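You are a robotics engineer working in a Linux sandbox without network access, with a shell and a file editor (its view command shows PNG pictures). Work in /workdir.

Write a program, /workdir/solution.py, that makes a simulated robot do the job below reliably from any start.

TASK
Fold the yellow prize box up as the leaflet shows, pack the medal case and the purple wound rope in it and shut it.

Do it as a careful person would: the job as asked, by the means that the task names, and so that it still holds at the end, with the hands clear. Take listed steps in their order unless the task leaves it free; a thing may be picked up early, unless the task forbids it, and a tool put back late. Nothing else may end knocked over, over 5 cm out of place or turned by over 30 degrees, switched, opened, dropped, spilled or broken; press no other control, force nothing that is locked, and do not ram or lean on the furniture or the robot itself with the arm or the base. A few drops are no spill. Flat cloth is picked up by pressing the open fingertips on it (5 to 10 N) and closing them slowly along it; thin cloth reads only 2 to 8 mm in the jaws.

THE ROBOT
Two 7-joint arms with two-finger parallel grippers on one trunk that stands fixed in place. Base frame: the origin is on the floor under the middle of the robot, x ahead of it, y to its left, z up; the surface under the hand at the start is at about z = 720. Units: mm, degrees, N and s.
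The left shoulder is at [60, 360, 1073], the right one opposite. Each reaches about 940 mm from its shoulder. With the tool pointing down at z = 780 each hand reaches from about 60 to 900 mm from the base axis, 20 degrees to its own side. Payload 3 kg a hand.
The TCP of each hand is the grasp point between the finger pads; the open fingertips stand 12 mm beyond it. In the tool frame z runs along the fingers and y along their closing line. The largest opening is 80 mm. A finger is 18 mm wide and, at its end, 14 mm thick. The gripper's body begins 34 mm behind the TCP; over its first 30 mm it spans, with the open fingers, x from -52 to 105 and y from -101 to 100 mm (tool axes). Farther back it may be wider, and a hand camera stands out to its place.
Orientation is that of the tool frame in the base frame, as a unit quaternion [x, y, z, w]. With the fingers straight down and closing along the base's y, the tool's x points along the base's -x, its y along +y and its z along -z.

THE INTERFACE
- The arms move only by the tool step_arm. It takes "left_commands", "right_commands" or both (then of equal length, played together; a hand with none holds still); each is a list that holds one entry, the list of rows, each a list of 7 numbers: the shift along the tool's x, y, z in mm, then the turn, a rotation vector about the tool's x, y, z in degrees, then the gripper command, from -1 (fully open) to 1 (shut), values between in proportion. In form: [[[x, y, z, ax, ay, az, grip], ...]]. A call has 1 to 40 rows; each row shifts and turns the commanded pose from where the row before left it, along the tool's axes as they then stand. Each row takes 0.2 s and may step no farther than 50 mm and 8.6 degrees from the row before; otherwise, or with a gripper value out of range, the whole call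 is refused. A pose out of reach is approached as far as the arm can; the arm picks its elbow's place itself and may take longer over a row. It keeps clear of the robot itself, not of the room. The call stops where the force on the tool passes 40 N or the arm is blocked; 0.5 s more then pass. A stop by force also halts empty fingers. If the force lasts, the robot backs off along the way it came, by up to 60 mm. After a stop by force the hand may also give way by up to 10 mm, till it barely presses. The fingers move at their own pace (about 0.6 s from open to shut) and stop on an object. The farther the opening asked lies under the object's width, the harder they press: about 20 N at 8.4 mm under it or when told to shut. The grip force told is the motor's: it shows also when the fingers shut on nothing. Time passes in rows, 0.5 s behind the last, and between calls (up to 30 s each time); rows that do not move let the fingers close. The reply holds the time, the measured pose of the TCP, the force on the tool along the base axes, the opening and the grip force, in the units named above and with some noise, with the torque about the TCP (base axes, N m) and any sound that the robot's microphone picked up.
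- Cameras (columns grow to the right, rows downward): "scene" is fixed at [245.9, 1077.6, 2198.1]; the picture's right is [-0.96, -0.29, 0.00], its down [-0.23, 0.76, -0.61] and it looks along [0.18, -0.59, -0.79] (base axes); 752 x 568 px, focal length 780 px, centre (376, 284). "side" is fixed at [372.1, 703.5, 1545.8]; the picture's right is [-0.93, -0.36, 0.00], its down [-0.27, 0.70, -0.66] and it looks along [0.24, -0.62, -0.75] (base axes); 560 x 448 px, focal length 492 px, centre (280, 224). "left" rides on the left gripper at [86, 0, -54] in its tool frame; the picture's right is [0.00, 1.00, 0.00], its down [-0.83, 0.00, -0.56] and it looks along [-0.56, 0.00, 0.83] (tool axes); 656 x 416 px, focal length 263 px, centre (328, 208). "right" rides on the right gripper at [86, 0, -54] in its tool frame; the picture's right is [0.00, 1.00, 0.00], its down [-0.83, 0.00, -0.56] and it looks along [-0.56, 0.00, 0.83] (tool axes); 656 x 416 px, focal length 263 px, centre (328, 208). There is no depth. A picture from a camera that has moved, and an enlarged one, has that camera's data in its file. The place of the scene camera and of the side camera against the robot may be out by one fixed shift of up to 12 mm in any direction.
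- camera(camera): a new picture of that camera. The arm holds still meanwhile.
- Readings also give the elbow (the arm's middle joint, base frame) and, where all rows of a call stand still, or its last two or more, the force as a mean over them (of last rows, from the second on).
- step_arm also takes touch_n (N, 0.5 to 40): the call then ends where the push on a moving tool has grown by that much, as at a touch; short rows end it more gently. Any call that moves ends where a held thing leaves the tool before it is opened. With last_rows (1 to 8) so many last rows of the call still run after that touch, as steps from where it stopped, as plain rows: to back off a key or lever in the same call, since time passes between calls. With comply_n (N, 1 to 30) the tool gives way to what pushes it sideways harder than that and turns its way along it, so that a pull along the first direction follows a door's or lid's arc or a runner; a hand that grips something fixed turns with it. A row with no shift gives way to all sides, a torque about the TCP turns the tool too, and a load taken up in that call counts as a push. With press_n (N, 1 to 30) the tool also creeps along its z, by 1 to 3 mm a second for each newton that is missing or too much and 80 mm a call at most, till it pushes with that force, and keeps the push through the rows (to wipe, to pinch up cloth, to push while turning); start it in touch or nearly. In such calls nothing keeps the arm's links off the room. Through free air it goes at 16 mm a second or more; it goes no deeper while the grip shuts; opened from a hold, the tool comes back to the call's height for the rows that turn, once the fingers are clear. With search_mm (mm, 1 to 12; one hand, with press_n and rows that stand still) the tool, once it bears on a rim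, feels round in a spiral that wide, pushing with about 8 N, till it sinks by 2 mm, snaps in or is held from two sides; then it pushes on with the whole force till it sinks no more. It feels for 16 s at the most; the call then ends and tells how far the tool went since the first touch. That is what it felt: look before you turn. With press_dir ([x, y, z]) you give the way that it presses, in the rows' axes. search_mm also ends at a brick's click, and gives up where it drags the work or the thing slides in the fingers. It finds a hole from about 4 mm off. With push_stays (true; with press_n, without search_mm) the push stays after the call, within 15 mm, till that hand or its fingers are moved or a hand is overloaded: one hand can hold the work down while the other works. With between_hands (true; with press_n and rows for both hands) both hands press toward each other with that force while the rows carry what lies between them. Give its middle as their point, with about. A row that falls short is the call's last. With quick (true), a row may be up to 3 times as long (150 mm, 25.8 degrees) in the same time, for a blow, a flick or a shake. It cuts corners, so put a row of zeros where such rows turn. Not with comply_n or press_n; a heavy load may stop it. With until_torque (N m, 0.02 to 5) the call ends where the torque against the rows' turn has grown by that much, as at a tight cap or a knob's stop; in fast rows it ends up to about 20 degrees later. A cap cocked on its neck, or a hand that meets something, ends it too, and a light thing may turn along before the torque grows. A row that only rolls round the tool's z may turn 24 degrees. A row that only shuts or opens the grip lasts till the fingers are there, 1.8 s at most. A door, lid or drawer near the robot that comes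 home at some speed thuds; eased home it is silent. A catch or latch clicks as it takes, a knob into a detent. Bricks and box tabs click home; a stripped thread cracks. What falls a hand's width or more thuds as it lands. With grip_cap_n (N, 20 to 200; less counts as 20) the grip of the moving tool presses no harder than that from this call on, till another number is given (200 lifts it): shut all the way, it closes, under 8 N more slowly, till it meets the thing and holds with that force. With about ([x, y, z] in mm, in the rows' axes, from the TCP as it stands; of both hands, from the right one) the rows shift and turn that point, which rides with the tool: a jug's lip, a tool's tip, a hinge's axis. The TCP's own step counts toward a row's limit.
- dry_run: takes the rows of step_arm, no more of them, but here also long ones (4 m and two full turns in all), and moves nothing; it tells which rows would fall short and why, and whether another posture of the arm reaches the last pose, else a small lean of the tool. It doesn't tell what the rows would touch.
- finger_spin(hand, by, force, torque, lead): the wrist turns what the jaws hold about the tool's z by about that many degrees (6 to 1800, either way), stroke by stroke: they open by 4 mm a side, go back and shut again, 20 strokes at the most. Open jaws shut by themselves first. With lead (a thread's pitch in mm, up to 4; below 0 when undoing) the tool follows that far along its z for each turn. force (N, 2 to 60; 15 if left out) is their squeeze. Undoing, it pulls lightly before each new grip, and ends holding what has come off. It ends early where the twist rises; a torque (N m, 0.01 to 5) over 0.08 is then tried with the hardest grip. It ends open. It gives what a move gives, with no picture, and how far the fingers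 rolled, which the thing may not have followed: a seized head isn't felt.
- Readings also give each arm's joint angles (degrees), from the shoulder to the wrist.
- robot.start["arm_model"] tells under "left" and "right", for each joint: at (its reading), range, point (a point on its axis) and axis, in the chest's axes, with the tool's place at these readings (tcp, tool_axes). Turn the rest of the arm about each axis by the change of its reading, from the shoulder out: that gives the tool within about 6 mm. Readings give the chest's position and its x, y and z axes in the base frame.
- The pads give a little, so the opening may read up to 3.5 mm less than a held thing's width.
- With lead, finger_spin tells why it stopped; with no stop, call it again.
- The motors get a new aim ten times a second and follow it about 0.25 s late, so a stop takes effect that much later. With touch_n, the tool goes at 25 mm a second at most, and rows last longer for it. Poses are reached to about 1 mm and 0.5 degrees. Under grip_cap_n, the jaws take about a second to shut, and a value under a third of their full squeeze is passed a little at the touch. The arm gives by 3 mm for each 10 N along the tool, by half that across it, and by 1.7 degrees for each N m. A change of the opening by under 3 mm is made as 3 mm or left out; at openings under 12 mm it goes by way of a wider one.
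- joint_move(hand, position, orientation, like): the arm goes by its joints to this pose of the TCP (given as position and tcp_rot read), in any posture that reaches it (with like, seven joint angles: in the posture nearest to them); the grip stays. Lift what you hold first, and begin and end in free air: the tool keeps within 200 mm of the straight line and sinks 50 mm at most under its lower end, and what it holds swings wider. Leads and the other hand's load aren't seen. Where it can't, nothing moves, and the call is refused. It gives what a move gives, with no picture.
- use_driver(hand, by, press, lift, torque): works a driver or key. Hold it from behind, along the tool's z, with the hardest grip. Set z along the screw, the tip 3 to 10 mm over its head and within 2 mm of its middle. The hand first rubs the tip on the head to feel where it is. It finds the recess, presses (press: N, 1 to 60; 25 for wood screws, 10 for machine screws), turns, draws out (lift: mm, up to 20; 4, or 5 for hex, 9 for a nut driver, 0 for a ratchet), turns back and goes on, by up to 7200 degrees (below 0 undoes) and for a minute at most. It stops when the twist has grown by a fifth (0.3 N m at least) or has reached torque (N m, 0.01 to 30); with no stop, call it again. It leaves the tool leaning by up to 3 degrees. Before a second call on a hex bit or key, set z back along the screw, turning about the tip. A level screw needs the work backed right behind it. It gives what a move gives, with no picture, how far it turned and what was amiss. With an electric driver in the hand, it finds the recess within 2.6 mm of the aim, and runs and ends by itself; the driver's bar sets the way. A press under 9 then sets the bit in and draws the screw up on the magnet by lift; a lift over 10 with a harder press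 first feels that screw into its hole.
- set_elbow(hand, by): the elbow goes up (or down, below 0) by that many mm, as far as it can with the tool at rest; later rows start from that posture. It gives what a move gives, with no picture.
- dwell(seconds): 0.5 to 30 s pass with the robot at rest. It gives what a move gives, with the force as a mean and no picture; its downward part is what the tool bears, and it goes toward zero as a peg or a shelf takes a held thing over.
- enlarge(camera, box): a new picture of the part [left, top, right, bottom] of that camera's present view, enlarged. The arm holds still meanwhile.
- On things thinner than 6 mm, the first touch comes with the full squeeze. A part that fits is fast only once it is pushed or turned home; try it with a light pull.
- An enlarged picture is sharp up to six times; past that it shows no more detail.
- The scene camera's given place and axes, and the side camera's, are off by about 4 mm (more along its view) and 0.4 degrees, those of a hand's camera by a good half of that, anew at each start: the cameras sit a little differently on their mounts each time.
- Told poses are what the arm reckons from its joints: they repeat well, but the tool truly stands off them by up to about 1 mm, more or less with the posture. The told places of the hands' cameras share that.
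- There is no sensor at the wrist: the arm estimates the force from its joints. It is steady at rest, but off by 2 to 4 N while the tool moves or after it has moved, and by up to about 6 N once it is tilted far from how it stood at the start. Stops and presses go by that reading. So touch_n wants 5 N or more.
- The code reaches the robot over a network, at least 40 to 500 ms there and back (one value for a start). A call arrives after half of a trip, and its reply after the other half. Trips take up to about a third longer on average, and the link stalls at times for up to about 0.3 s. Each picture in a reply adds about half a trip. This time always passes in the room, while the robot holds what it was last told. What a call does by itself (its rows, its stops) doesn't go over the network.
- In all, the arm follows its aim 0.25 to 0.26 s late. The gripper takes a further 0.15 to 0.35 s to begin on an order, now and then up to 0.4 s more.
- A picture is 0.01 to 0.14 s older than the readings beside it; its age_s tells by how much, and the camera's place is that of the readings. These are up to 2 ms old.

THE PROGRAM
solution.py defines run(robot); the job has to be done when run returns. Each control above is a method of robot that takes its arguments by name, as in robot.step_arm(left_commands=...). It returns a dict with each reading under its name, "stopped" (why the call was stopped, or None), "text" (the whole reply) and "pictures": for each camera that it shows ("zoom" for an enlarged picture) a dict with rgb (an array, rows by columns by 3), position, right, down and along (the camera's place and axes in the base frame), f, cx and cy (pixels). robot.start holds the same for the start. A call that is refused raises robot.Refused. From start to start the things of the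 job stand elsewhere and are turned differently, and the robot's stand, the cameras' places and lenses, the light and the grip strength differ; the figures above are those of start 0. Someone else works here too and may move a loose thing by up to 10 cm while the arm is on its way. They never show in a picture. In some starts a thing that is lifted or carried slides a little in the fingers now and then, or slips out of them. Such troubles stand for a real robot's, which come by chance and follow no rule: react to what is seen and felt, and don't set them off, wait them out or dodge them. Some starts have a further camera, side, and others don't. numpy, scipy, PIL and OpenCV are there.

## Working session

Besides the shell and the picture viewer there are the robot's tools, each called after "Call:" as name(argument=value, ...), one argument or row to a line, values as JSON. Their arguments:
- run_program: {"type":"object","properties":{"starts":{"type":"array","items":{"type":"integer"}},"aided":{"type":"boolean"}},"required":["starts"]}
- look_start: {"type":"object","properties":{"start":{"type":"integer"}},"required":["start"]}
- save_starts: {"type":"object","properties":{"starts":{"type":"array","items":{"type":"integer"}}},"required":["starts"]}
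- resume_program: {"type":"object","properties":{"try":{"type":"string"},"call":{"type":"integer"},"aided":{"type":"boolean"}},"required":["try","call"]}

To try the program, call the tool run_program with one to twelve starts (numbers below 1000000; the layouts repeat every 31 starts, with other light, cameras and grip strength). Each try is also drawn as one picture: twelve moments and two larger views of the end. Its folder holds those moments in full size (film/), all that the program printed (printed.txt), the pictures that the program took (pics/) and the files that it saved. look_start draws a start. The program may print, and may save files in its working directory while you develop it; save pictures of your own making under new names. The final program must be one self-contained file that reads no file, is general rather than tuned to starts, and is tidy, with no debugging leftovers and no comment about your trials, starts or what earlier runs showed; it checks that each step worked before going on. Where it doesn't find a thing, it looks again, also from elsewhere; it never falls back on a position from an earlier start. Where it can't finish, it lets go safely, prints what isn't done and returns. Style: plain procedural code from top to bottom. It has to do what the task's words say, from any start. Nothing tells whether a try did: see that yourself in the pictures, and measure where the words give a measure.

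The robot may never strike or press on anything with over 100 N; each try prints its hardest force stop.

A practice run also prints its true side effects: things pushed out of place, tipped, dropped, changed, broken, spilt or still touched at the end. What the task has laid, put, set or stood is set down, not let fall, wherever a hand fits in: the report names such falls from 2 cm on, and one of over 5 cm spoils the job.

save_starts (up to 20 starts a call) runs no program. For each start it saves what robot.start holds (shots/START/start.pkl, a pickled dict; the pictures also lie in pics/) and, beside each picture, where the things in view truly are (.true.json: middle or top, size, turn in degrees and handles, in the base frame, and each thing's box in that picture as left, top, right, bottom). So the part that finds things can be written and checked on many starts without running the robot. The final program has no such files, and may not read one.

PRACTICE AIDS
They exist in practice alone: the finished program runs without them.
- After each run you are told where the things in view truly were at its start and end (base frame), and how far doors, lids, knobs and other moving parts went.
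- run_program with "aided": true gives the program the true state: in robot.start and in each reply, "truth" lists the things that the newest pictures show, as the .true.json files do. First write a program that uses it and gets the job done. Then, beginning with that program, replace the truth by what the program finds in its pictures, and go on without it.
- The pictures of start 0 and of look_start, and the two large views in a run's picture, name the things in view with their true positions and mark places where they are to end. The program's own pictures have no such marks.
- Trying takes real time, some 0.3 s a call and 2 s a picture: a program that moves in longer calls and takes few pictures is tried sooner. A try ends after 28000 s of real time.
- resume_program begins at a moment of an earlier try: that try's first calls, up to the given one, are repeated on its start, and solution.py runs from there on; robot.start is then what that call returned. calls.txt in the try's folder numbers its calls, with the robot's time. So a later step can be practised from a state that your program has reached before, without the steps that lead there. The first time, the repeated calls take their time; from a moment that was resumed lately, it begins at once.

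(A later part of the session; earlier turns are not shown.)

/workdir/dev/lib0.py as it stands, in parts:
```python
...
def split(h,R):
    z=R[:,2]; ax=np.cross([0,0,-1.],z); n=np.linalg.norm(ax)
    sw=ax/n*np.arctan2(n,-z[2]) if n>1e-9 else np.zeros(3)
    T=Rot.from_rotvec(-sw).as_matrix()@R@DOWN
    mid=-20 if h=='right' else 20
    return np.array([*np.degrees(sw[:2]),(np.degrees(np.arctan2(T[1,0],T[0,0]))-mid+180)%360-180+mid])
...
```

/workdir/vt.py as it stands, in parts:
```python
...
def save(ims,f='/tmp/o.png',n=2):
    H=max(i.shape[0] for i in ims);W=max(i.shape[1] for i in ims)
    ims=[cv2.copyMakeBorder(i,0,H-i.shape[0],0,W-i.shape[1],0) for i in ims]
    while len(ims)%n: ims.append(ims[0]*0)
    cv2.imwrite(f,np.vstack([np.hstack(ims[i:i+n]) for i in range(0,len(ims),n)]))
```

View /workdir/pics/chk204.png

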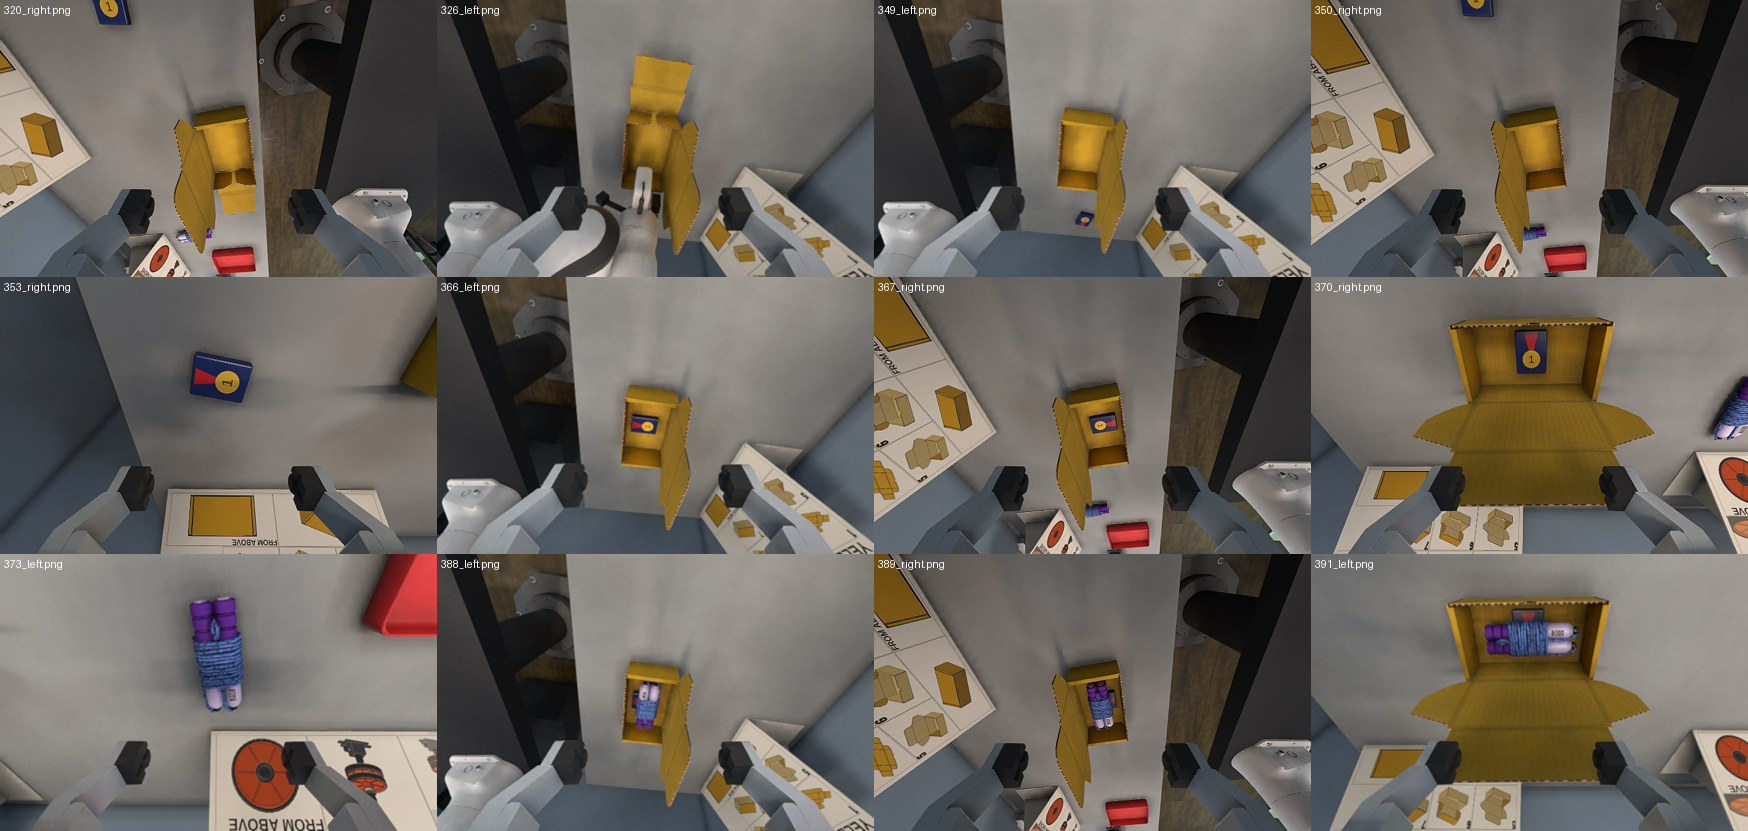

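Call:
run_program(
  starts=[206,207,208,209,210,211],
  aided=false,
)

```text
start 206: the program ran to its end; ended at 1001 s after 438 calls; force stops 1, the hardest at 40 N; side effects: none; picture: runs/128_start206/film.png
truly, at the start (base frame, mm): yellow prize box middle [574.0, 53.0, 721.0], turned -70.0 degrees; medal case middle [538.0, -226.0, 728.0], turned -126.0 degrees; yellow prize box inside top [578.0, 54.0, 723.0], turned -70.0 degrees; purple wound rope middle [617.0, 331.0, 736.0], turned 41.0 degrees; yellow prize box right front ear middle [534.0, -94.0, 721.0], turned to -0.0 degrees (shut 90.0, open 0.0); yellow prize box right wall top middle [633.0, -111.0, 721.0], turned to 0.0 degrees (shut 90.0, open 0.0); yellow prize box right inner wall middle [645.0, -145.0, 721.0], turned to 0.0 degrees (shut 90.0, open 0.0); yellow prize box right outer wall middle [621.0, -76.0, 721.0], turned to -0.0 degrees (shut 90.0, open 0.0); yellow prize box left inner wall middle [503.0, 250.0, 721.0], turned to 0.0 degrees (shut 90.0, open 0.0); yellow prize box front wall middle [491.0, 22.0, 721.0], turned to 0.0 degrees (shut 90.0, open 0.0); yellow prize box left wall top middle [515.0, 216.0, 721.0], turned to 0.0 degrees (shut 90.0, open 0.0); yellow prize box left back ear middle [614.0, 199.0, 721.0], turned to 0.0 degrees (shut 90.0, open 0.0); yellow prize box left outer wall middle [528.0, 181.0, 721.0], turned to -0.0 degrees (shut 90.0, open 0.0); yellow prize box right back ear middle [699.0, -35.0, 721.0], turned to 0.0 degrees (shut 90.0, open 0.0); yellow prize box left lid wing middle [700.0, 222.0, 721.0], turned to 0.0 degrees (shut 90.0, open 0.0); yellow prize box left front ear middle [450.0, 140.0, 721.0], turned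 to -0.0 degrees (shut 90.0, open 0.0)
truly, at the end (base frame, mm): yellow prize box middle [538.0, 40.0, 721.0], turned -89.0 degrees; medal case middle [531.0, 40.0, 731.0], turned -90.0 degrees; yellow prize box inside top [542.0, 40.0, 723.0], turned -89.0 degrees; purple wound rope middle [537.0, 46.0, 756.0], turned 0.0 degrees; yellow prize box left wall top middle [537.0, 140.0, 788.0], turned to 91.8 degrees (shut 90.0, open 0.0); yellow prize box right wall top middle [539.0, -60.0, 788.0], turned to 91.6 degrees (shut 90.0, open 0.0); yellow prize box left front ear middle [506.0, 140.0, 754.0], turned to 89.5 degrees (shut 90.0, open 0.0); yellow prize box right front ear middle [508.0, -60.0, 754.0], turned to 89.8 degrees (shut 90.0, open 0.0); yellow prize box left outer wall middle [537.0, 144.0, 755.0], turned to 89.6 degrees (shut 90.0, open 0.0); yellow prize box right outer wall middle [539.0, -63.0, 755.0], turned to 89.6 degrees (shut 90.0, open 0.0); yellow prize box right lid wing middle [541.0, -49.0, 762.0], turned to 95.4 degrees (shut 90.0, open 0.0); yellow prize box left lid wing middle [539.0, 130.0, 762.0], turned to 95.9 degrees (shut 90.0, open 0.0); yellow prize box left inner wall middle [537.0, 137.0, 755.0], turned to 87.6 degrees (shut 90.0, open 0.0); yellow prize box right inner wall middle [539.0, -56.0, 755.0], turned to 87.8 degrees (shut 90.0, open 0.0); yellow prize box left back ear middle [568.0, 141.0, 753.0], turned to 89.5 degrees (shut 90.0, open 0.0); yellow prize box right back ear middle [569.0, -60.0, 753.0], turned to 89.6 degrees (shut 90.0, open 0.0)
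truly, parts that move: yellow prize box right front ear turns from 90 (shut) to 0 (open) degrees: -0 at the start, -40.1 to 161.1 on the way, 89.8 at the end; yellow prize box right wall top turns from 90 (shut) to 0 (open) degrees: 0 at the start, 0 to 96.1 on the way, 91.6 at the end; yellow prize box right inner wall turns from 90 (shut) to 0 (open) degrees: 0 at the start, -0.1 to 116.2 on the way, 87.8 at the end; yellow prize box right outer wall turns from 90 (shut) to 0 (open) degrees: -0 at the start, -0 to 90.4 on the way, 89.6 at the end; yellow prize box left inner wall turns from 90 (shut) to 0 (open) degrees: 0 at the start, 0 to 118.6 on the way, 87.6 at the end; yellow prize box front wall turns from 90 (shut) to 0 (open) degrees: 0 at the start, 0 to 149.9 on the way, 89.3 at the end; yellow prize box left wall top turns from 90 (shut) to 0 (open) degrees: 0 at the start, 0 to 98 on the way, 91.8 at the end; yellow prize box left back ear turns from 90 (shut) to 0 (open) degrees: 0 at the start, 0 to 157.8 on the way, 89.5 at the end

start 207: the program ran to its end; ended at 981 s after 460 calls; force stops 2, the hardest at 40 N; side effects: none; picture: runs/128_start207/film.png
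truly, at the start (base frame, mm): yellow prize box middle [658.0, 50.0, 721.0], turned 139.0 degrees; medal case middle [520.0, -372.0, 728.0], turned -19.0 degrees; yellow prize box inside top [655.0, 47.0, 723.0], turned 139.0 degrees; purple wound rope middle [525.0, 302.0, 736.0], turned -102.0 degrees; yellow prize box right inner wall middle [499.0, 187.0, 721.0], turned to 0.0 degrees (shut 90.0, open 0.0); yellow prize box left lid wing middle [632.0, -160.0, 721.0], turned to 0.0 degrees (shut 90.0, open 0.0); yellow prize box right wall top middle [526.0, 163.0, 721.0], turned to 0.0 degrees (shut 90.0, open 0.0); yellow prize box right outer wall middle [554.0, 139.0, 721.0], turned to -0.0 degrees (shut 90.0, open 0.0); yellow prize box tuck flap middle [488.0, -148.0, 721.0], turned to -0.0 degrees (shut 90.0, open 0.0); yellow prize box right back ear middle [506.0, 65.0, 721.0], turned to 0.0 degrees (shut 90.0, open 0.0); yellow prize box right front ear middle [621.0, 197.0, 721.0], turned to -0.0 degrees (shut 90.0, open 0.0); yellow prize box lid middle [543.0, -84.0, 721.0], turned to -0.0 degrees (shut 90.0, open 0.0); yellow prize box left back ear middle [695.0, -98.0, 721.0], turned to 0.0 degrees (shut 90.0, open 0.0); yellow prize box right lid wing middle [455.0, -8.0, 721.0], turned to 0.0 degrees (shut 90.0, open 0.0); yellow prize box back wall middle [600.0, -18.0, 721.0], turned to -0.0 degrees (shut 90.0, open 0.0); yellow prize box front wall middle [716.0, 117.0, 721.0], turned to 0.0 degrees (shut 90.0, open 0.0)
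truly, at the end (base frame, mm): yellow prize box middle [538.0, 44.0, 721.0], turned -89.0 degrees; medal case middle [531.0, 44.0, 731.0], turned -88.0 degrees; yellow prize box inside top [542.0, 44.0, 723.0], turned -89.0 degrees; purple wound rope middle [538.0, 39.0, 756.0], turned -178.0 degrees; yellow prize box right wall top middle [541.0, -56.0, 788.0], turned to 92.9 degrees (shut 90.0, open 0.0); yellow prize box left wall top middle [536.0, 145.0, 788.0], turned to 92.4 degrees (shut 90.0, open 0.0); yellow prize box right front ear middle [510.0, -56.0, 754.0], turned to 89.8 degrees (shut 90.0, open 0.0); yellow prize box right outer wall middle [541.0, -59.0, 755.0], turned to 89.6 degrees (shut 90.0, open 0.0); yellow prize box left front ear middle [505.0, 144.0, 754.0], turned to 89.5 degrees (shut 90.0, open 0.0); yellow prize box left outer wall middle [536.0, 148.0, 755.0], turned to 89.6 degrees (shut 90.0, open 0.0); yellow prize box left lid wing middle [538.0, 134.0, 762.0], turned to 94.6 degrees (shut 90.0, open 0.0); yellow prize box right lid wing middle [542.0, -45.0, 762.0], turned to 96.2 degrees (shut 90.0, open 0.0); yellow prize box right inner wall middle [541.0, -52.0, 755.0], turned to 86.5 degrees (shut 90.0, open 0.0); yellow prize box left inner wall middle [536.0, 141.0, 755.0], turned to 87.0 degrees (shut 90.0, open 0.0); yellow prize box left back ear middle [566.0, 145.0, 753.0], turned to 89.5 degrees (shut 90.0, open 0.0); yellow prize box right back ear middle [571.0, -55.0, 753.0], turned to 89.5 degrees (shut 90.0, open 0.0)
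truly, parts that move: yellow prize box right inner wall turns from 90 (shut) to 0 (open) degrees: 0 at the start, -0.2 to 118.3 on the way, 86.5 at the end; yellow prize box left lid wing turns from 90 (shut) to 0 (open) degrees: 0 at the start, -1.5 to 165.9 on the way, 94.6 at the end; yellow prize box right wall top turns from 90 (shut) to 0 (open) degrees: 0 at the start, -0.1 to 93.9 on the way, 92.9 at the end; yellow prize box right outer wall turns from 90 (shut) to 0 (open) degrees: -0 at the start, -0 to 90.4 on the way, 89.6 at the end; yellow prize box tuck flap turns from 90 (shut) to 0 (open) degrees: -0 at the start, -0 to 114.2 on the way, 88.2 at the end; yellow prize box right back ear turns from 90 (shut) to 0 (open) degrees: 0 at the start, 0 to 156.3 on the way, 89.5 at the end; yellow prize box right front ear turns from 90 (shut) to 0 (open) degrees: -0 at the start, -37.3 to 162.1 on the way, 89.8 at the end; yellow prize box lid turns from 90 (shut) to 0 (open) degrees: -0 at the start, -2.6 to 91.5 on the way, 91.4 at the end

start 208: the program ran to its end; ended at 892 s after 416 calls; force stops 0; side effects: none; picture: runs/128_start208/film.png
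truly, at the start (base frame, mm): yellow prize box middle [509.0, 32.0, 721.0], turned -84.0 degrees; medal case middle [670.0, -198.0, 728.0], turned 175.0 degrees; yellow prize box inside top [513.0, 33.0, 723.0], turned -84.0 degrees; purple wound rope middle [621.0, 482.0, 736.0], turned 65.0 degrees; yellow prize box right back ear middle [610.0, -82.0, 721.0], turned to 0.0 degrees (shut 90.0, open 0.0); yellow prize box right inner wall middle [532.0, -177.0, 721.0], turned to 0.0 degrees (shut 90.0, open 0.0); yellow prize box right wall top middle [528.0, -141.0, 721.0], turned to 0.0 degrees (shut 90.0, open 0.0); yellow prize box right lid wing middle [697.0, -64.0, 721.0], turned to 0.0 degrees (shut 90.0, open 0.0); yellow prize box right outer wall middle [524.0, -104.0, 721.0], turned to -0.0 degrees (shut 90.0, open 0.0); yellow prize box left inner wall middle [485.0, 241.0, 721.0], turned to 0.0 degrees (shut 90.0, open 0.0); yellow prize box left wall top middle [490.0, 205.0, 721.0], turned to 0.0 degrees (shut 90.0, open 0.0); yellow prize box left outer wall middle [494.0, 168.0, 721.0], turned to -0.0 degrees (shut 90.0, open 0.0); leaflet middle [893.0, -160.0, 853.0], turned -98.0 degrees; yellow prize box left back ear middle [582.0, 166.0, 721.0], turned to 0.0 degrees (shut 90.0, open 0.0); yellow prize box right front ear middle [436.0, -101.0, 721.0], turned to -0.0 degrees (shut 90.0, open 0.0); yellow prize box back wall middle [598.0, 42.0, 721.0], turned to -0.0 degrees (shut 90.0, open 0.0)
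truly, at the end (base frame, mm): yellow prize box middle [536.0, 46.0, 721.0], turned -89.0 degrees; medal case middle [531.0, 46.0, 731.0], turned -89.0 degrees; yellow prize box inside top [540.0, 46.0, 723.0], turned -89.0 degrees; purple wound rope middle [535.0, 51.0, 756.0], turned 1.0 degrees; yellow prize box left wall top middle [534.0, 146.0, 788.0], turned to 90.9 degrees (shut 90.0, open 0.0); yellow prize box right wall top middle [538.0, -54.0, 788.0], turned to 92.1 degrees (shut 90.0, open 0.0); yellow prize box left outer wall middle [534.0, 149.0, 755.0], turned to 89.6 degrees (shut 90.0, open 0.0); yellow prize box left front ear middle [503.0, 145.0, 754.0], turned to 89.5 degrees (shut 90.0, open 0.0); yellow prize box right outer wall middle [538.0, -58.0, 755.0], turned to 89.6 degrees (shut 90.0, open 0.0); yellow prize box right front ear middle [507.0, -55.0, 754.0], turned to 89.8 degrees (shut 90.0, open 0.0); yellow prize box left lid wing middle [536.0, 135.0, 762.0], turned to 97.0 degrees (shut 90.0, open 0.0); yellow prize box right lid wing middle [540.0, -43.0, 762.0], turned to 96.1 degrees (shut 90.0, open 0.0); yellow prize box left inner wall middle [534.0, 142.0, 755.0], turned to 88.5 degrees (shut 90.0, open 0.0); yellow prize box right inner wall middle [538.0, -50.0, 755.0], turned to 87.2 degrees (shut 90.0, open 0.0); yellow prize box left back ear middle [565.0, 147.0, 753.0], turned to 89.5 degrees (shut 90.0, open 0.0); yellow prize box right back ear middle [568.0, -54.0, 753.0], turned to 89.6 degrees (shut 90.0, open 0.0)
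truly, parts that move: yellow prize box right back ear turns from 90 (shut) to 0 (open) degrees: 0 at the start, 0 to 157.1 on the way, 89.6 at the end; yellow prize box right inner wall turns from 90 (shut) to 0 (open) degrees: 0 at the start, -0.1 to 119 on the way, 87.2 at the end; yellow prize box right wall top turns from 90 (shut) to 0 (open) degrees: 0 at the start, 0 to 97.9 on the way, 92.1 at the end; yellow prize box right lid wing turns from 90 (shut) to 0 (open) degrees: 0 at the start, 0 to 169 on the way, 96.1 at the end; yellow prize box right outer wall turns from 90 (shut) to 0 (open) degrees: -0 at the start, -0 to 90.4 on the way, 89.6 at the end; yellow prize box left inner wall turns from 90 (shut) to 0 (open) degrees: 0 at the start, 0 to 119.1 on the way, 88.5 at the end; yellow prize box left wall top turns from 90 (shut) to 0 (open) degrees: 0 at the start, 0 to 98.1 on the way, 90.9 at the end; yellow prize box left outer wall turns from 90 (shut) to 0 (open) degrees: -0 at the start, -0 to 90.4 on the way, 89.6 at the end

start 209: the program ran to its end; ended at 1044 s after 517 calls; force stops 2, the hardest at 40 N; side effects: none; picture: runs/128_start209/film.png
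truly, at the start (base frame, mm): yellow prize box middle [469.0, -86.0, 721.0], turned -97.0 degrees; medal case middle [515.0, -404.0, 728.0], turned -7.0 degrees; yellow prize box inside top [473.0, -86.0, 723.0], turned -97.0 degrees; purple wound rope middle [712.0, 203.0, 736.0], turned -144.0 degrees; yellow prize box left inner wall middle [496.0, 123.0, 721.0], turned to 0.0 degrees (shut 90.0, open 0.0); yellow prize box left wall top middle [491.0, 87.0, 721.0], turned to 0.0 degrees (shut 90.0, open 0.0); yellow prize box left back ear middle [572.0, 27.0, 721.0], turned to 0.0 degrees (shut 90.0, open 0.0); yellow prize box left outer wall middle [486.0, 50.0, 721.0], turned to -0.0 degrees (shut 90.0, open 0.0); yellow prize box left lid wing middle [659.0, 8.0, 721.0], turned to 0.0 degrees (shut 90.0, open 0.0); yellow prize box left front ear middle [398.0, 49.0, 721.0], turned to -0.0 degrees (shut 90.0, open 0.0); yellow prize box right inner wall middle [442.0, -294.0, 721.0], turned to 0.0 degrees (shut 90.0, open 0.0); yellow prize box back wall middle [557.0, -97.0, 721.0], turned to -0.0 degrees (shut 90.0, open 0.0); yellow prize box right wall top middle [447.0, -258.0, 721.0], turned to 0.0 degrees (shut 90.0, open 0.0); yellow prize box right back ear middle [540.0, -220.0, 721.0], turned to 0.0 degrees (shut 90.0, open 0.0); yellow prize box lid middle [644.0, -108.0, 721.0], turned to -0.0 degrees (shut 90.0, open 0.0); yellow prize box right outer wall middle [451.0, -222.0, 721.0], turned to -0.0 degrees (shut 90.0, open 0.0)
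truly, at the end (base frame, mm): yellow prize box middle [541.0, 40.0, 721.0], turned -88.0 degrees; medal case middle [533.0, 41.0, 731.0], turned 93.0 degrees; yellow prize box inside top [545.0, 40.0, 723.0], turned -88.0 degrees; purple wound rope middle [540.0, 35.0, 756.0], turned -177.0 degrees; yellow prize box left wall top middle [537.0, 140.0, 788.0], turned to 92.8 degrees (shut 90.0, open 0.0); yellow prize box right wall top middle [545.0, -60.0, 788.0], turned to 92.9 degrees (shut 90.0, open 0.0); yellow prize box left front ear middle [506.0, 139.0, 754.0], turned to 89.5 degrees (shut 90.0, open 0.0); yellow prize box left outer wall middle [537.0, 144.0, 755.0], turned to 89.6 degrees (shut 90.0, open 0.0); yellow prize box right front ear middle [514.0, -61.0, 754.0], turned to 89.5 degrees (shut 90.0, open 0.0); yellow prize box right outer wall middle [545.0, -63.0, 755.0], turned to 89.6 degrees (shut 90.0, open 0.0); yellow prize box left lid wing middle [539.0, 130.0, 762.0], turned to 94.7 degrees (shut 90.0, open 0.0); yellow prize box right lid wing middle [546.0, -50.0, 762.0], turned to 95.1 degrees (shut 90.0, open 0.0); yellow prize box left inner wall middle [537.0, 136.0, 755.0], turned to 86.6 degrees (shut 90.0, open 0.0); yellow prize box right inner wall middle [545.0, -56.0, 755.0], turned to 86.5 degrees (shut 90.0, open 0.0); yellow prize box left back ear middle [567.0, 141.0, 753.0], turned to 89.5 degrees (shut 90.0, open 0.0); yellow prize box right back ear middle [575.0, -59.0, 753.0], turned to 89.5 degrees (shut 90.0, open 0.0)
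truly, parts that move: yellow prize box left inner wall turns from 90 (shut) to 0 (open) degrees: 0 at the start, 0 to 106.4 on the way, 86.6 at the end; yellow prize box left wall top turns from 90 (shut) to 0 (open) degrees: 0 at the start, 0 to 98 on the way, 92.8 at the end; yellow prize box left back ear turns from 90 (shut) to 0 (open) degrees: 0 at the start, 0 to 157.8 on the way, 89.5 at the end; yellow prize box left outer wall turns from 90 (shut) to 0 (open) degrees: -0 at the start, -0.1 to 90.4 on the way, 89.6 at the end; yellow prize box left lid wing turns from 90 (shut) to 0 (open) degrees: 0 at the start, -1.4 to 166.5 on the way, 94.7 at the end; yellow prize box left front ear turns from 90 (shut) to 0 (open) degrees: -0 at the start, -42.4 to 159.6 on the way, 89.5 at the end; yellow prize box right inner wall turns from 90 (shut) to 0 (open) degrees: 0 at the start, -0.2 to 116.5 on the way, 86.5 at the end; yellow prize box back wall turns from 90 (shut) to 0 (open) degrees: -0 at the start, -0.2 to 91.1 on the way, 91 at the end

start 210: the program ran to its end; ended at 1044 s after 449 calls; force stops 1, the hardest at 40 N; side effects: none; picture: runs/128_start210/film.png
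truly, at the start (base frame, mm): yellow prize box middle [512.0, 71.0, 721.0], turned -109.0 degrees; medal case middle [679.0, -245.0, 728.0], turned -158.0 degrees; yellow prize box inside top [516.0, 69.0, 723.0], turned -109.0 degrees; purple wound rope middle [681.0, 286.0, 736.0], turned 122.0 degrees; yellow prize box right lid wing middle [640.0, -98.0, 721.0], turned to 0.0 degrees (shut 90.0, open 0.0); yellow prize box right back ear middle [554.0, -76.0, 721.0], turned to 0.0 degrees (shut 90.0, open 0.0); yellow prize box left front ear middle [471.0, 217.0, 721.0], turned to -0.0 degrees (shut 90.0, open 0.0); yellow prize box right inner wall middle [443.0, -128.0, 721.0], turned to 0.0 degrees (shut 90.0, open 0.0); yellow prize box left inner wall middle [582.0, 269.0, 721.0], turned to 0.0 degrees (shut 90.0, open 0.0); yellow prize box right wall top middle [455.0, -93.0, 721.0], turned to 0.0 degrees (shut 90.0, open 0.0); yellow prize box left wall top middle [570.0, 235.0, 721.0], turned to 0.0 degrees (shut 90.0, open 0.0); yellow prize box left outer wall middle [558.0, 200.0, 721.0], turned to -0.0 degrees (shut 90.0, open 0.0); yellow prize box right outer wall middle [467.0, -59.0, 721.0], turned to -0.0 degrees (shut 90.0, open 0.0); yellow prize box lid middle [679.0, 12.0, 721.0], turned to -0.0 degrees (shut 90.0, open 0.0); yellow prize box back wall middle [596.0, 41.0, 721.0], turned to -0.0 degrees (shut 90.0, open 0.0); yellow prize box tuck flap middle [758.0, -16.0, 721.0], turned to -0.0 degrees (shut 90.0, open 0.0)
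truly, at the end (base frame, mm): yellow prize box middle [535.0, 43.0, 721.0], turned -89.0 degrees; yellow prize box inside top [539.0, 44.0, 723.0], turned -89.0 degrees; purple wound rope middle [535.0, 49.0, 756.0], turned 1.0 degrees; yellow prize box left wall top middle [534.0, 144.0, 788.0], turned to 92.7 degrees (shut 90.0, open 0.0); yellow prize box right wall top middle [536.0, -57.0, 788.0], turned to 92.8 degrees (shut 90.0, open 0.0); yellow prize box left outer wall middle [534.0, 147.0, 755.0], turned to 89.6 degrees (shut 90.0, open 0.0); yellow prize box left front ear middle [503.0, 143.0, 754.0], turned to 89.5 degrees (shut 90.0, open 0.0); yellow prize box right front ear middle [505.0, -57.0, 754.0], turned to 89.7 degrees (shut 90.0, open 0.0); yellow prize box right outer wall middle [536.0, -60.0, 755.0], turned to 89.6 degrees (shut 90.0, open 0.0); yellow prize box left lid wing middle [536.0, 133.0, 762.0], turned to 96.6 degrees (shut 90.0, open 0.0); yellow prize box right lid wing middle [538.0, -46.0, 762.0], turned to 95.9 degrees (shut 90.0, open 0.0); yellow prize box left inner wall middle [534.0, 140.0, 755.0], turned to 86.7 degrees (shut 90.0, open 0.0); yellow prize box right inner wall middle [536.0, -53.0, 755.0], turned to 86.6 degrees (shut 90.0, open 0.0); yellow prize box left back ear middle [565.0, 144.0, 753.0], turned to 89.5 degrees (shut 90.0, open 0.0); yellow prize box right back ear middle [567.0, -56.0, 753.0], turned to 89.5 degrees (shut 90.0, open 0.0); yellow prize box lid middle [536.0, 43.0, 786.0], turned to 91.4 degrees (shut 90.0, open 0.0)
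truly, parts that move: yellow prize box right lid wing turns from 90 (shut) to 0 (open) degrees: 0 at the start, 0 to 169 on the way, 95.9 at the end; yellow prize box right back ear turns from 90 (shut) to 0 (open) degrees: 0 at the start, 0 to 157 on the way, 89.5 at the end; yellow prize box left front ear turns from 90 (shut) to 0 (open) degrees: -0 at the start, -37.8 to 158.2 on the way, 89.5 at the end; yellow prize box right inner wall turns from 90 (shut) to 0 (open) degrees: 0 at the start, -0.1 to 113.6 on the way, 86.6 at the end; yellow prize box left inner wall turns from 90 (shut) to 0 (open) degrees: 0 at the start, 0 to 112.1 on the way, 86.7 at the end; yellow prize box right wall top turns from 90 (shut) to 0 (open) degrees: 0 at the start, 0 to 98.3 on the way, 92.8 at the end; yellow prize box left wall top turns from 90 (shut) to 0 (open) degrees: 0 at the start, 0 to 98.1 on the way, 92.7 at the end; yellow prize box left outer wall turns from 90 (shut) to 0 (open) degrees: -0 at the start, -0 to 90.4 on the way, 89.6 at the end

start 211: the program ran to its end; ended at 1090 s after 474 calls; force stops 3, the hardest at 40 N; side effects: none; picture: runs/128_start211/film.png
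truly, at the start (base frame, mm): yellow prize box middle [539.0, -126.0, 721.0], turned 59.0 degrees; medal case middle [729.0, -274.0, 728.0], turned -102.0 degrees; yellow prize box inside top [535.0, -124.0, 723.0], turned 59.0 degrees; purple wound rope middle [626.0, 304.0, 736.0], turned 81.0 degrees; yellow prize box right lid wing middle [448.0, 65.0, 721.0], turned to 0.0 degrees (shut 90.0, open 0.0); yellow prize box right back ear middle [528.0, 26.0, 721.0], turned to 0.0 degrees (shut 90.0, open 0.0); yellow prize box right inner wall middle [648.0, 53.0, 721.0], turned to 0.0 degrees (shut 90.0, open 0.0); yellow prize box left front ear middle [549.0, -278.0, 721.0], turned to -0.0 degrees (shut 90.0, open 0.0); yellow prize box right wall top middle [629.0, 22.0, 721.0], turned to 0.0 degrees (shut 90.0, open 0.0); yellow prize box right outer wall middle [610.0, -9.0, 721.0], turned to -0.0 degrees (shut 90.0, open 0.0); yellow prize box left outer wall middle [468.0, -243.0, 721.0], turned to -0.0 degrees (shut 90.0, open 0.0); yellow prize box left wall top middle [448.0, -275.0, 721.0], turned to 0.0 degrees (shut 90.0, open 0.0); yellow prize box left inner wall middle [430.0, -306.0, 721.0], turned to 0.0 degrees (shut 90.0, open 0.0); yellow prize box front wall middle [614.0, -172.0, 721.0], turned to 0.0 degrees (shut 90.0, open 0.0); yellow prize box lid middle [388.0, -35.0, 721.0], turned to -0.0 degrees (shut 90.0, open 0.0); yellow prize box back wall middle [462.0, -80.0, 721.0], turned to -0.0 degrees (shut 90.0, open 0.0)
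truly, at the end (base frame, mm): yellow prize box middle [538.0, 46.0, 721.0], turned -89.0 degrees; medal case middle [532.0, 46.0, 731.0], turned -90.0 degrees; yellow prize box inside top [542.0, 46.0, 723.0], turned -89.0 degrees; purple wound rope middle [538.0, 40.0, 756.0], turned -179.0 degrees; yellow prize box left wall top middle [537.0, 146.0, 788.0], turned to 92.3 degrees (shut 90.0, open 0.0); yellow prize box right wall top middle [539.0, -54.0, 788.0], turned to 92.3 degrees (shut 90.0, open 0.0); yellow prize box left front ear middle [506.0, 146.0, 754.0], turned to 89.5 degrees (shut 90.0, open 0.0); yellow prize box left outer wall middle [537.0, 150.0, 755.0], turned to 89.6 degrees (shut 90.0, open 0.0); yellow prize box right front ear middle [508.0, -54.0, 754.0], turned to 89.9 degrees (shut 90.0, open 0.0); yellow prize box right outer wall middle [539.0, -57.0, 755.0], turned to 89.6 degrees (shut 90.0, open 0.0); yellow prize box left lid wing middle [539.0, 136.0, 762.0], turned to 94.8 degrees (shut 90.0, open 0.0); yellow prize box right lid wing middle [541.0, -43.0, 762.0], turned to 95.9 degrees (shut 90.0, open 0.0); yellow prize box left inner wall middle [537.0, 143.0, 755.0], turned to 87.0 degrees (shut 90.0, open 0.0); yellow prize box right inner wall middle [539.0, -50.0, 755.0], turned to 87.1 degrees (shut 90.0, open 0.0); yellow prize box left back ear middle [567.0, 147.0, 753.0], turned to 89.5 degrees (shut 90.0, open 0.0); yellow prize box right back ear middle [569.0, -53.0, 753.0], turned to 89.6 degrees (shut 90.0, open 0.0)
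truly, parts that move: yellow prize box right lid wing turns from 90 (shut) to 0 (open) degrees: 0 at the start, 0 to 171.9 on the way, 95.9 at the end; yellow prize box right back ear turns from 90 (shut) to 0 (open) degrees: 0 at the start, 0 to 155.9 on the way, 89.6 at the end; yellow prize box right inner wall turns from 90 (shut) to 0 (open) degrees: 0 at the start, -0.2 to 113.8 on the way, 87.1 at the end; yellow prize box left front ear turns from 90 (shut) to 0 (open) degrees: -0 at the start, -40.6 to 156.7 on the way, 89.5 at the end; yellow prize box right wall top turns from 90 (shut) to 0 (open) degrees: 0 at the start, -0.2 to 93.4 on the way, 92.3 at the end; yellow prize box right outer wall turns from 90 (shut) to 0 (open) degrees: -0 at the start, -0 to 90.4 on the way, 89.6 at the end; yellow prize box left outer wall turns from 90 (shut) to 0 (open) degrees: -0 at the start, -0.1 to 90.4 on the way, 89.6 at the end; yellow prize box left wall top turns from 90 (shut) to 0 (open) degrees: 0 at the start, 0 to 98 on the way, 92.3 at the end
```

```bash
cd /workdir && head -20 runs/127_start203/calls.txt | cut -c1-220; grep -n -i "stop\|force" runs/127_start203/calls.txt | cut -c1-220 | head -30
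```

```text
1 1.2 s step_arm
2 4.4 s step_arm
3 6.9 s joint_move
4 9.2 s joint_move
5 9.8 s camera
6 10.5 s camera
7 14.0 s step_arm
8 14.5 s camera
9 15.2 s camera
10 18.9 s step_arm
11 19.4 s camera
12 20.1 s camera
13 22.8 s step_arm
14 23.2 s camera
15 24.1 s camera
16 28.6 s step_arm
17 29.1 s camera
18 31.8 s step_arm
19 35.0 s step_arm
20 38.0 s step_arm
```

```bash
cd /workdir && cat > chk.py <<'E'
import glob,sys
from PIL import Image, ImageDraw
runs=sorted(d for p in sys.argv[2:] for d in glob.glob(p))
W,H=328,208
im=Image.new('RGB',(W*6,H*((len(runs)+1)//2)))
for k,d in enumerate(runs):
    print(d, repr(open(d+'/printed.txt').read()[:200]))
    fs=sorted(glob.glob(d+'/pics/*.png'))
    num=lambda f:int(f.split('/')[-1].split('_')[0])
    ns=[num(f) for f in fs]
    single=[f for f,n in zip(fs,ns) if n-1 not in ns and n+1 not in ns]
    for j,f in enumerate([single[-1],fs[-2],fs[-1]]):
        t=Image.open(f).convert('RGB').crop((131,20,525,270)).resize((W,H)); ImageDraw.Draw(t).text((4,4),d.split('start')[-1]+' '+f.split('/')[-1],fill='red'); im.paste(t,(((k%2)*3+j)*W,(k//2)*H))
im.save(sys.argv[1])
E
python3 chk.py pics/chk_a.png 'runs/127_start*' 'runs/128_start*'
```

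```text
runs/127_start200 ''
runs/127_start201 ''
runs/127_start202 ''
runs/127_start203 ''
runs/127_start204 ''
runs/127_start205 ''
runs/128_start206 ''
runs/128_start207 ''
runs/128_start208 ''
runs/128_start209 ''
runs/128_start210 ''
runs/128_start211 ''
```

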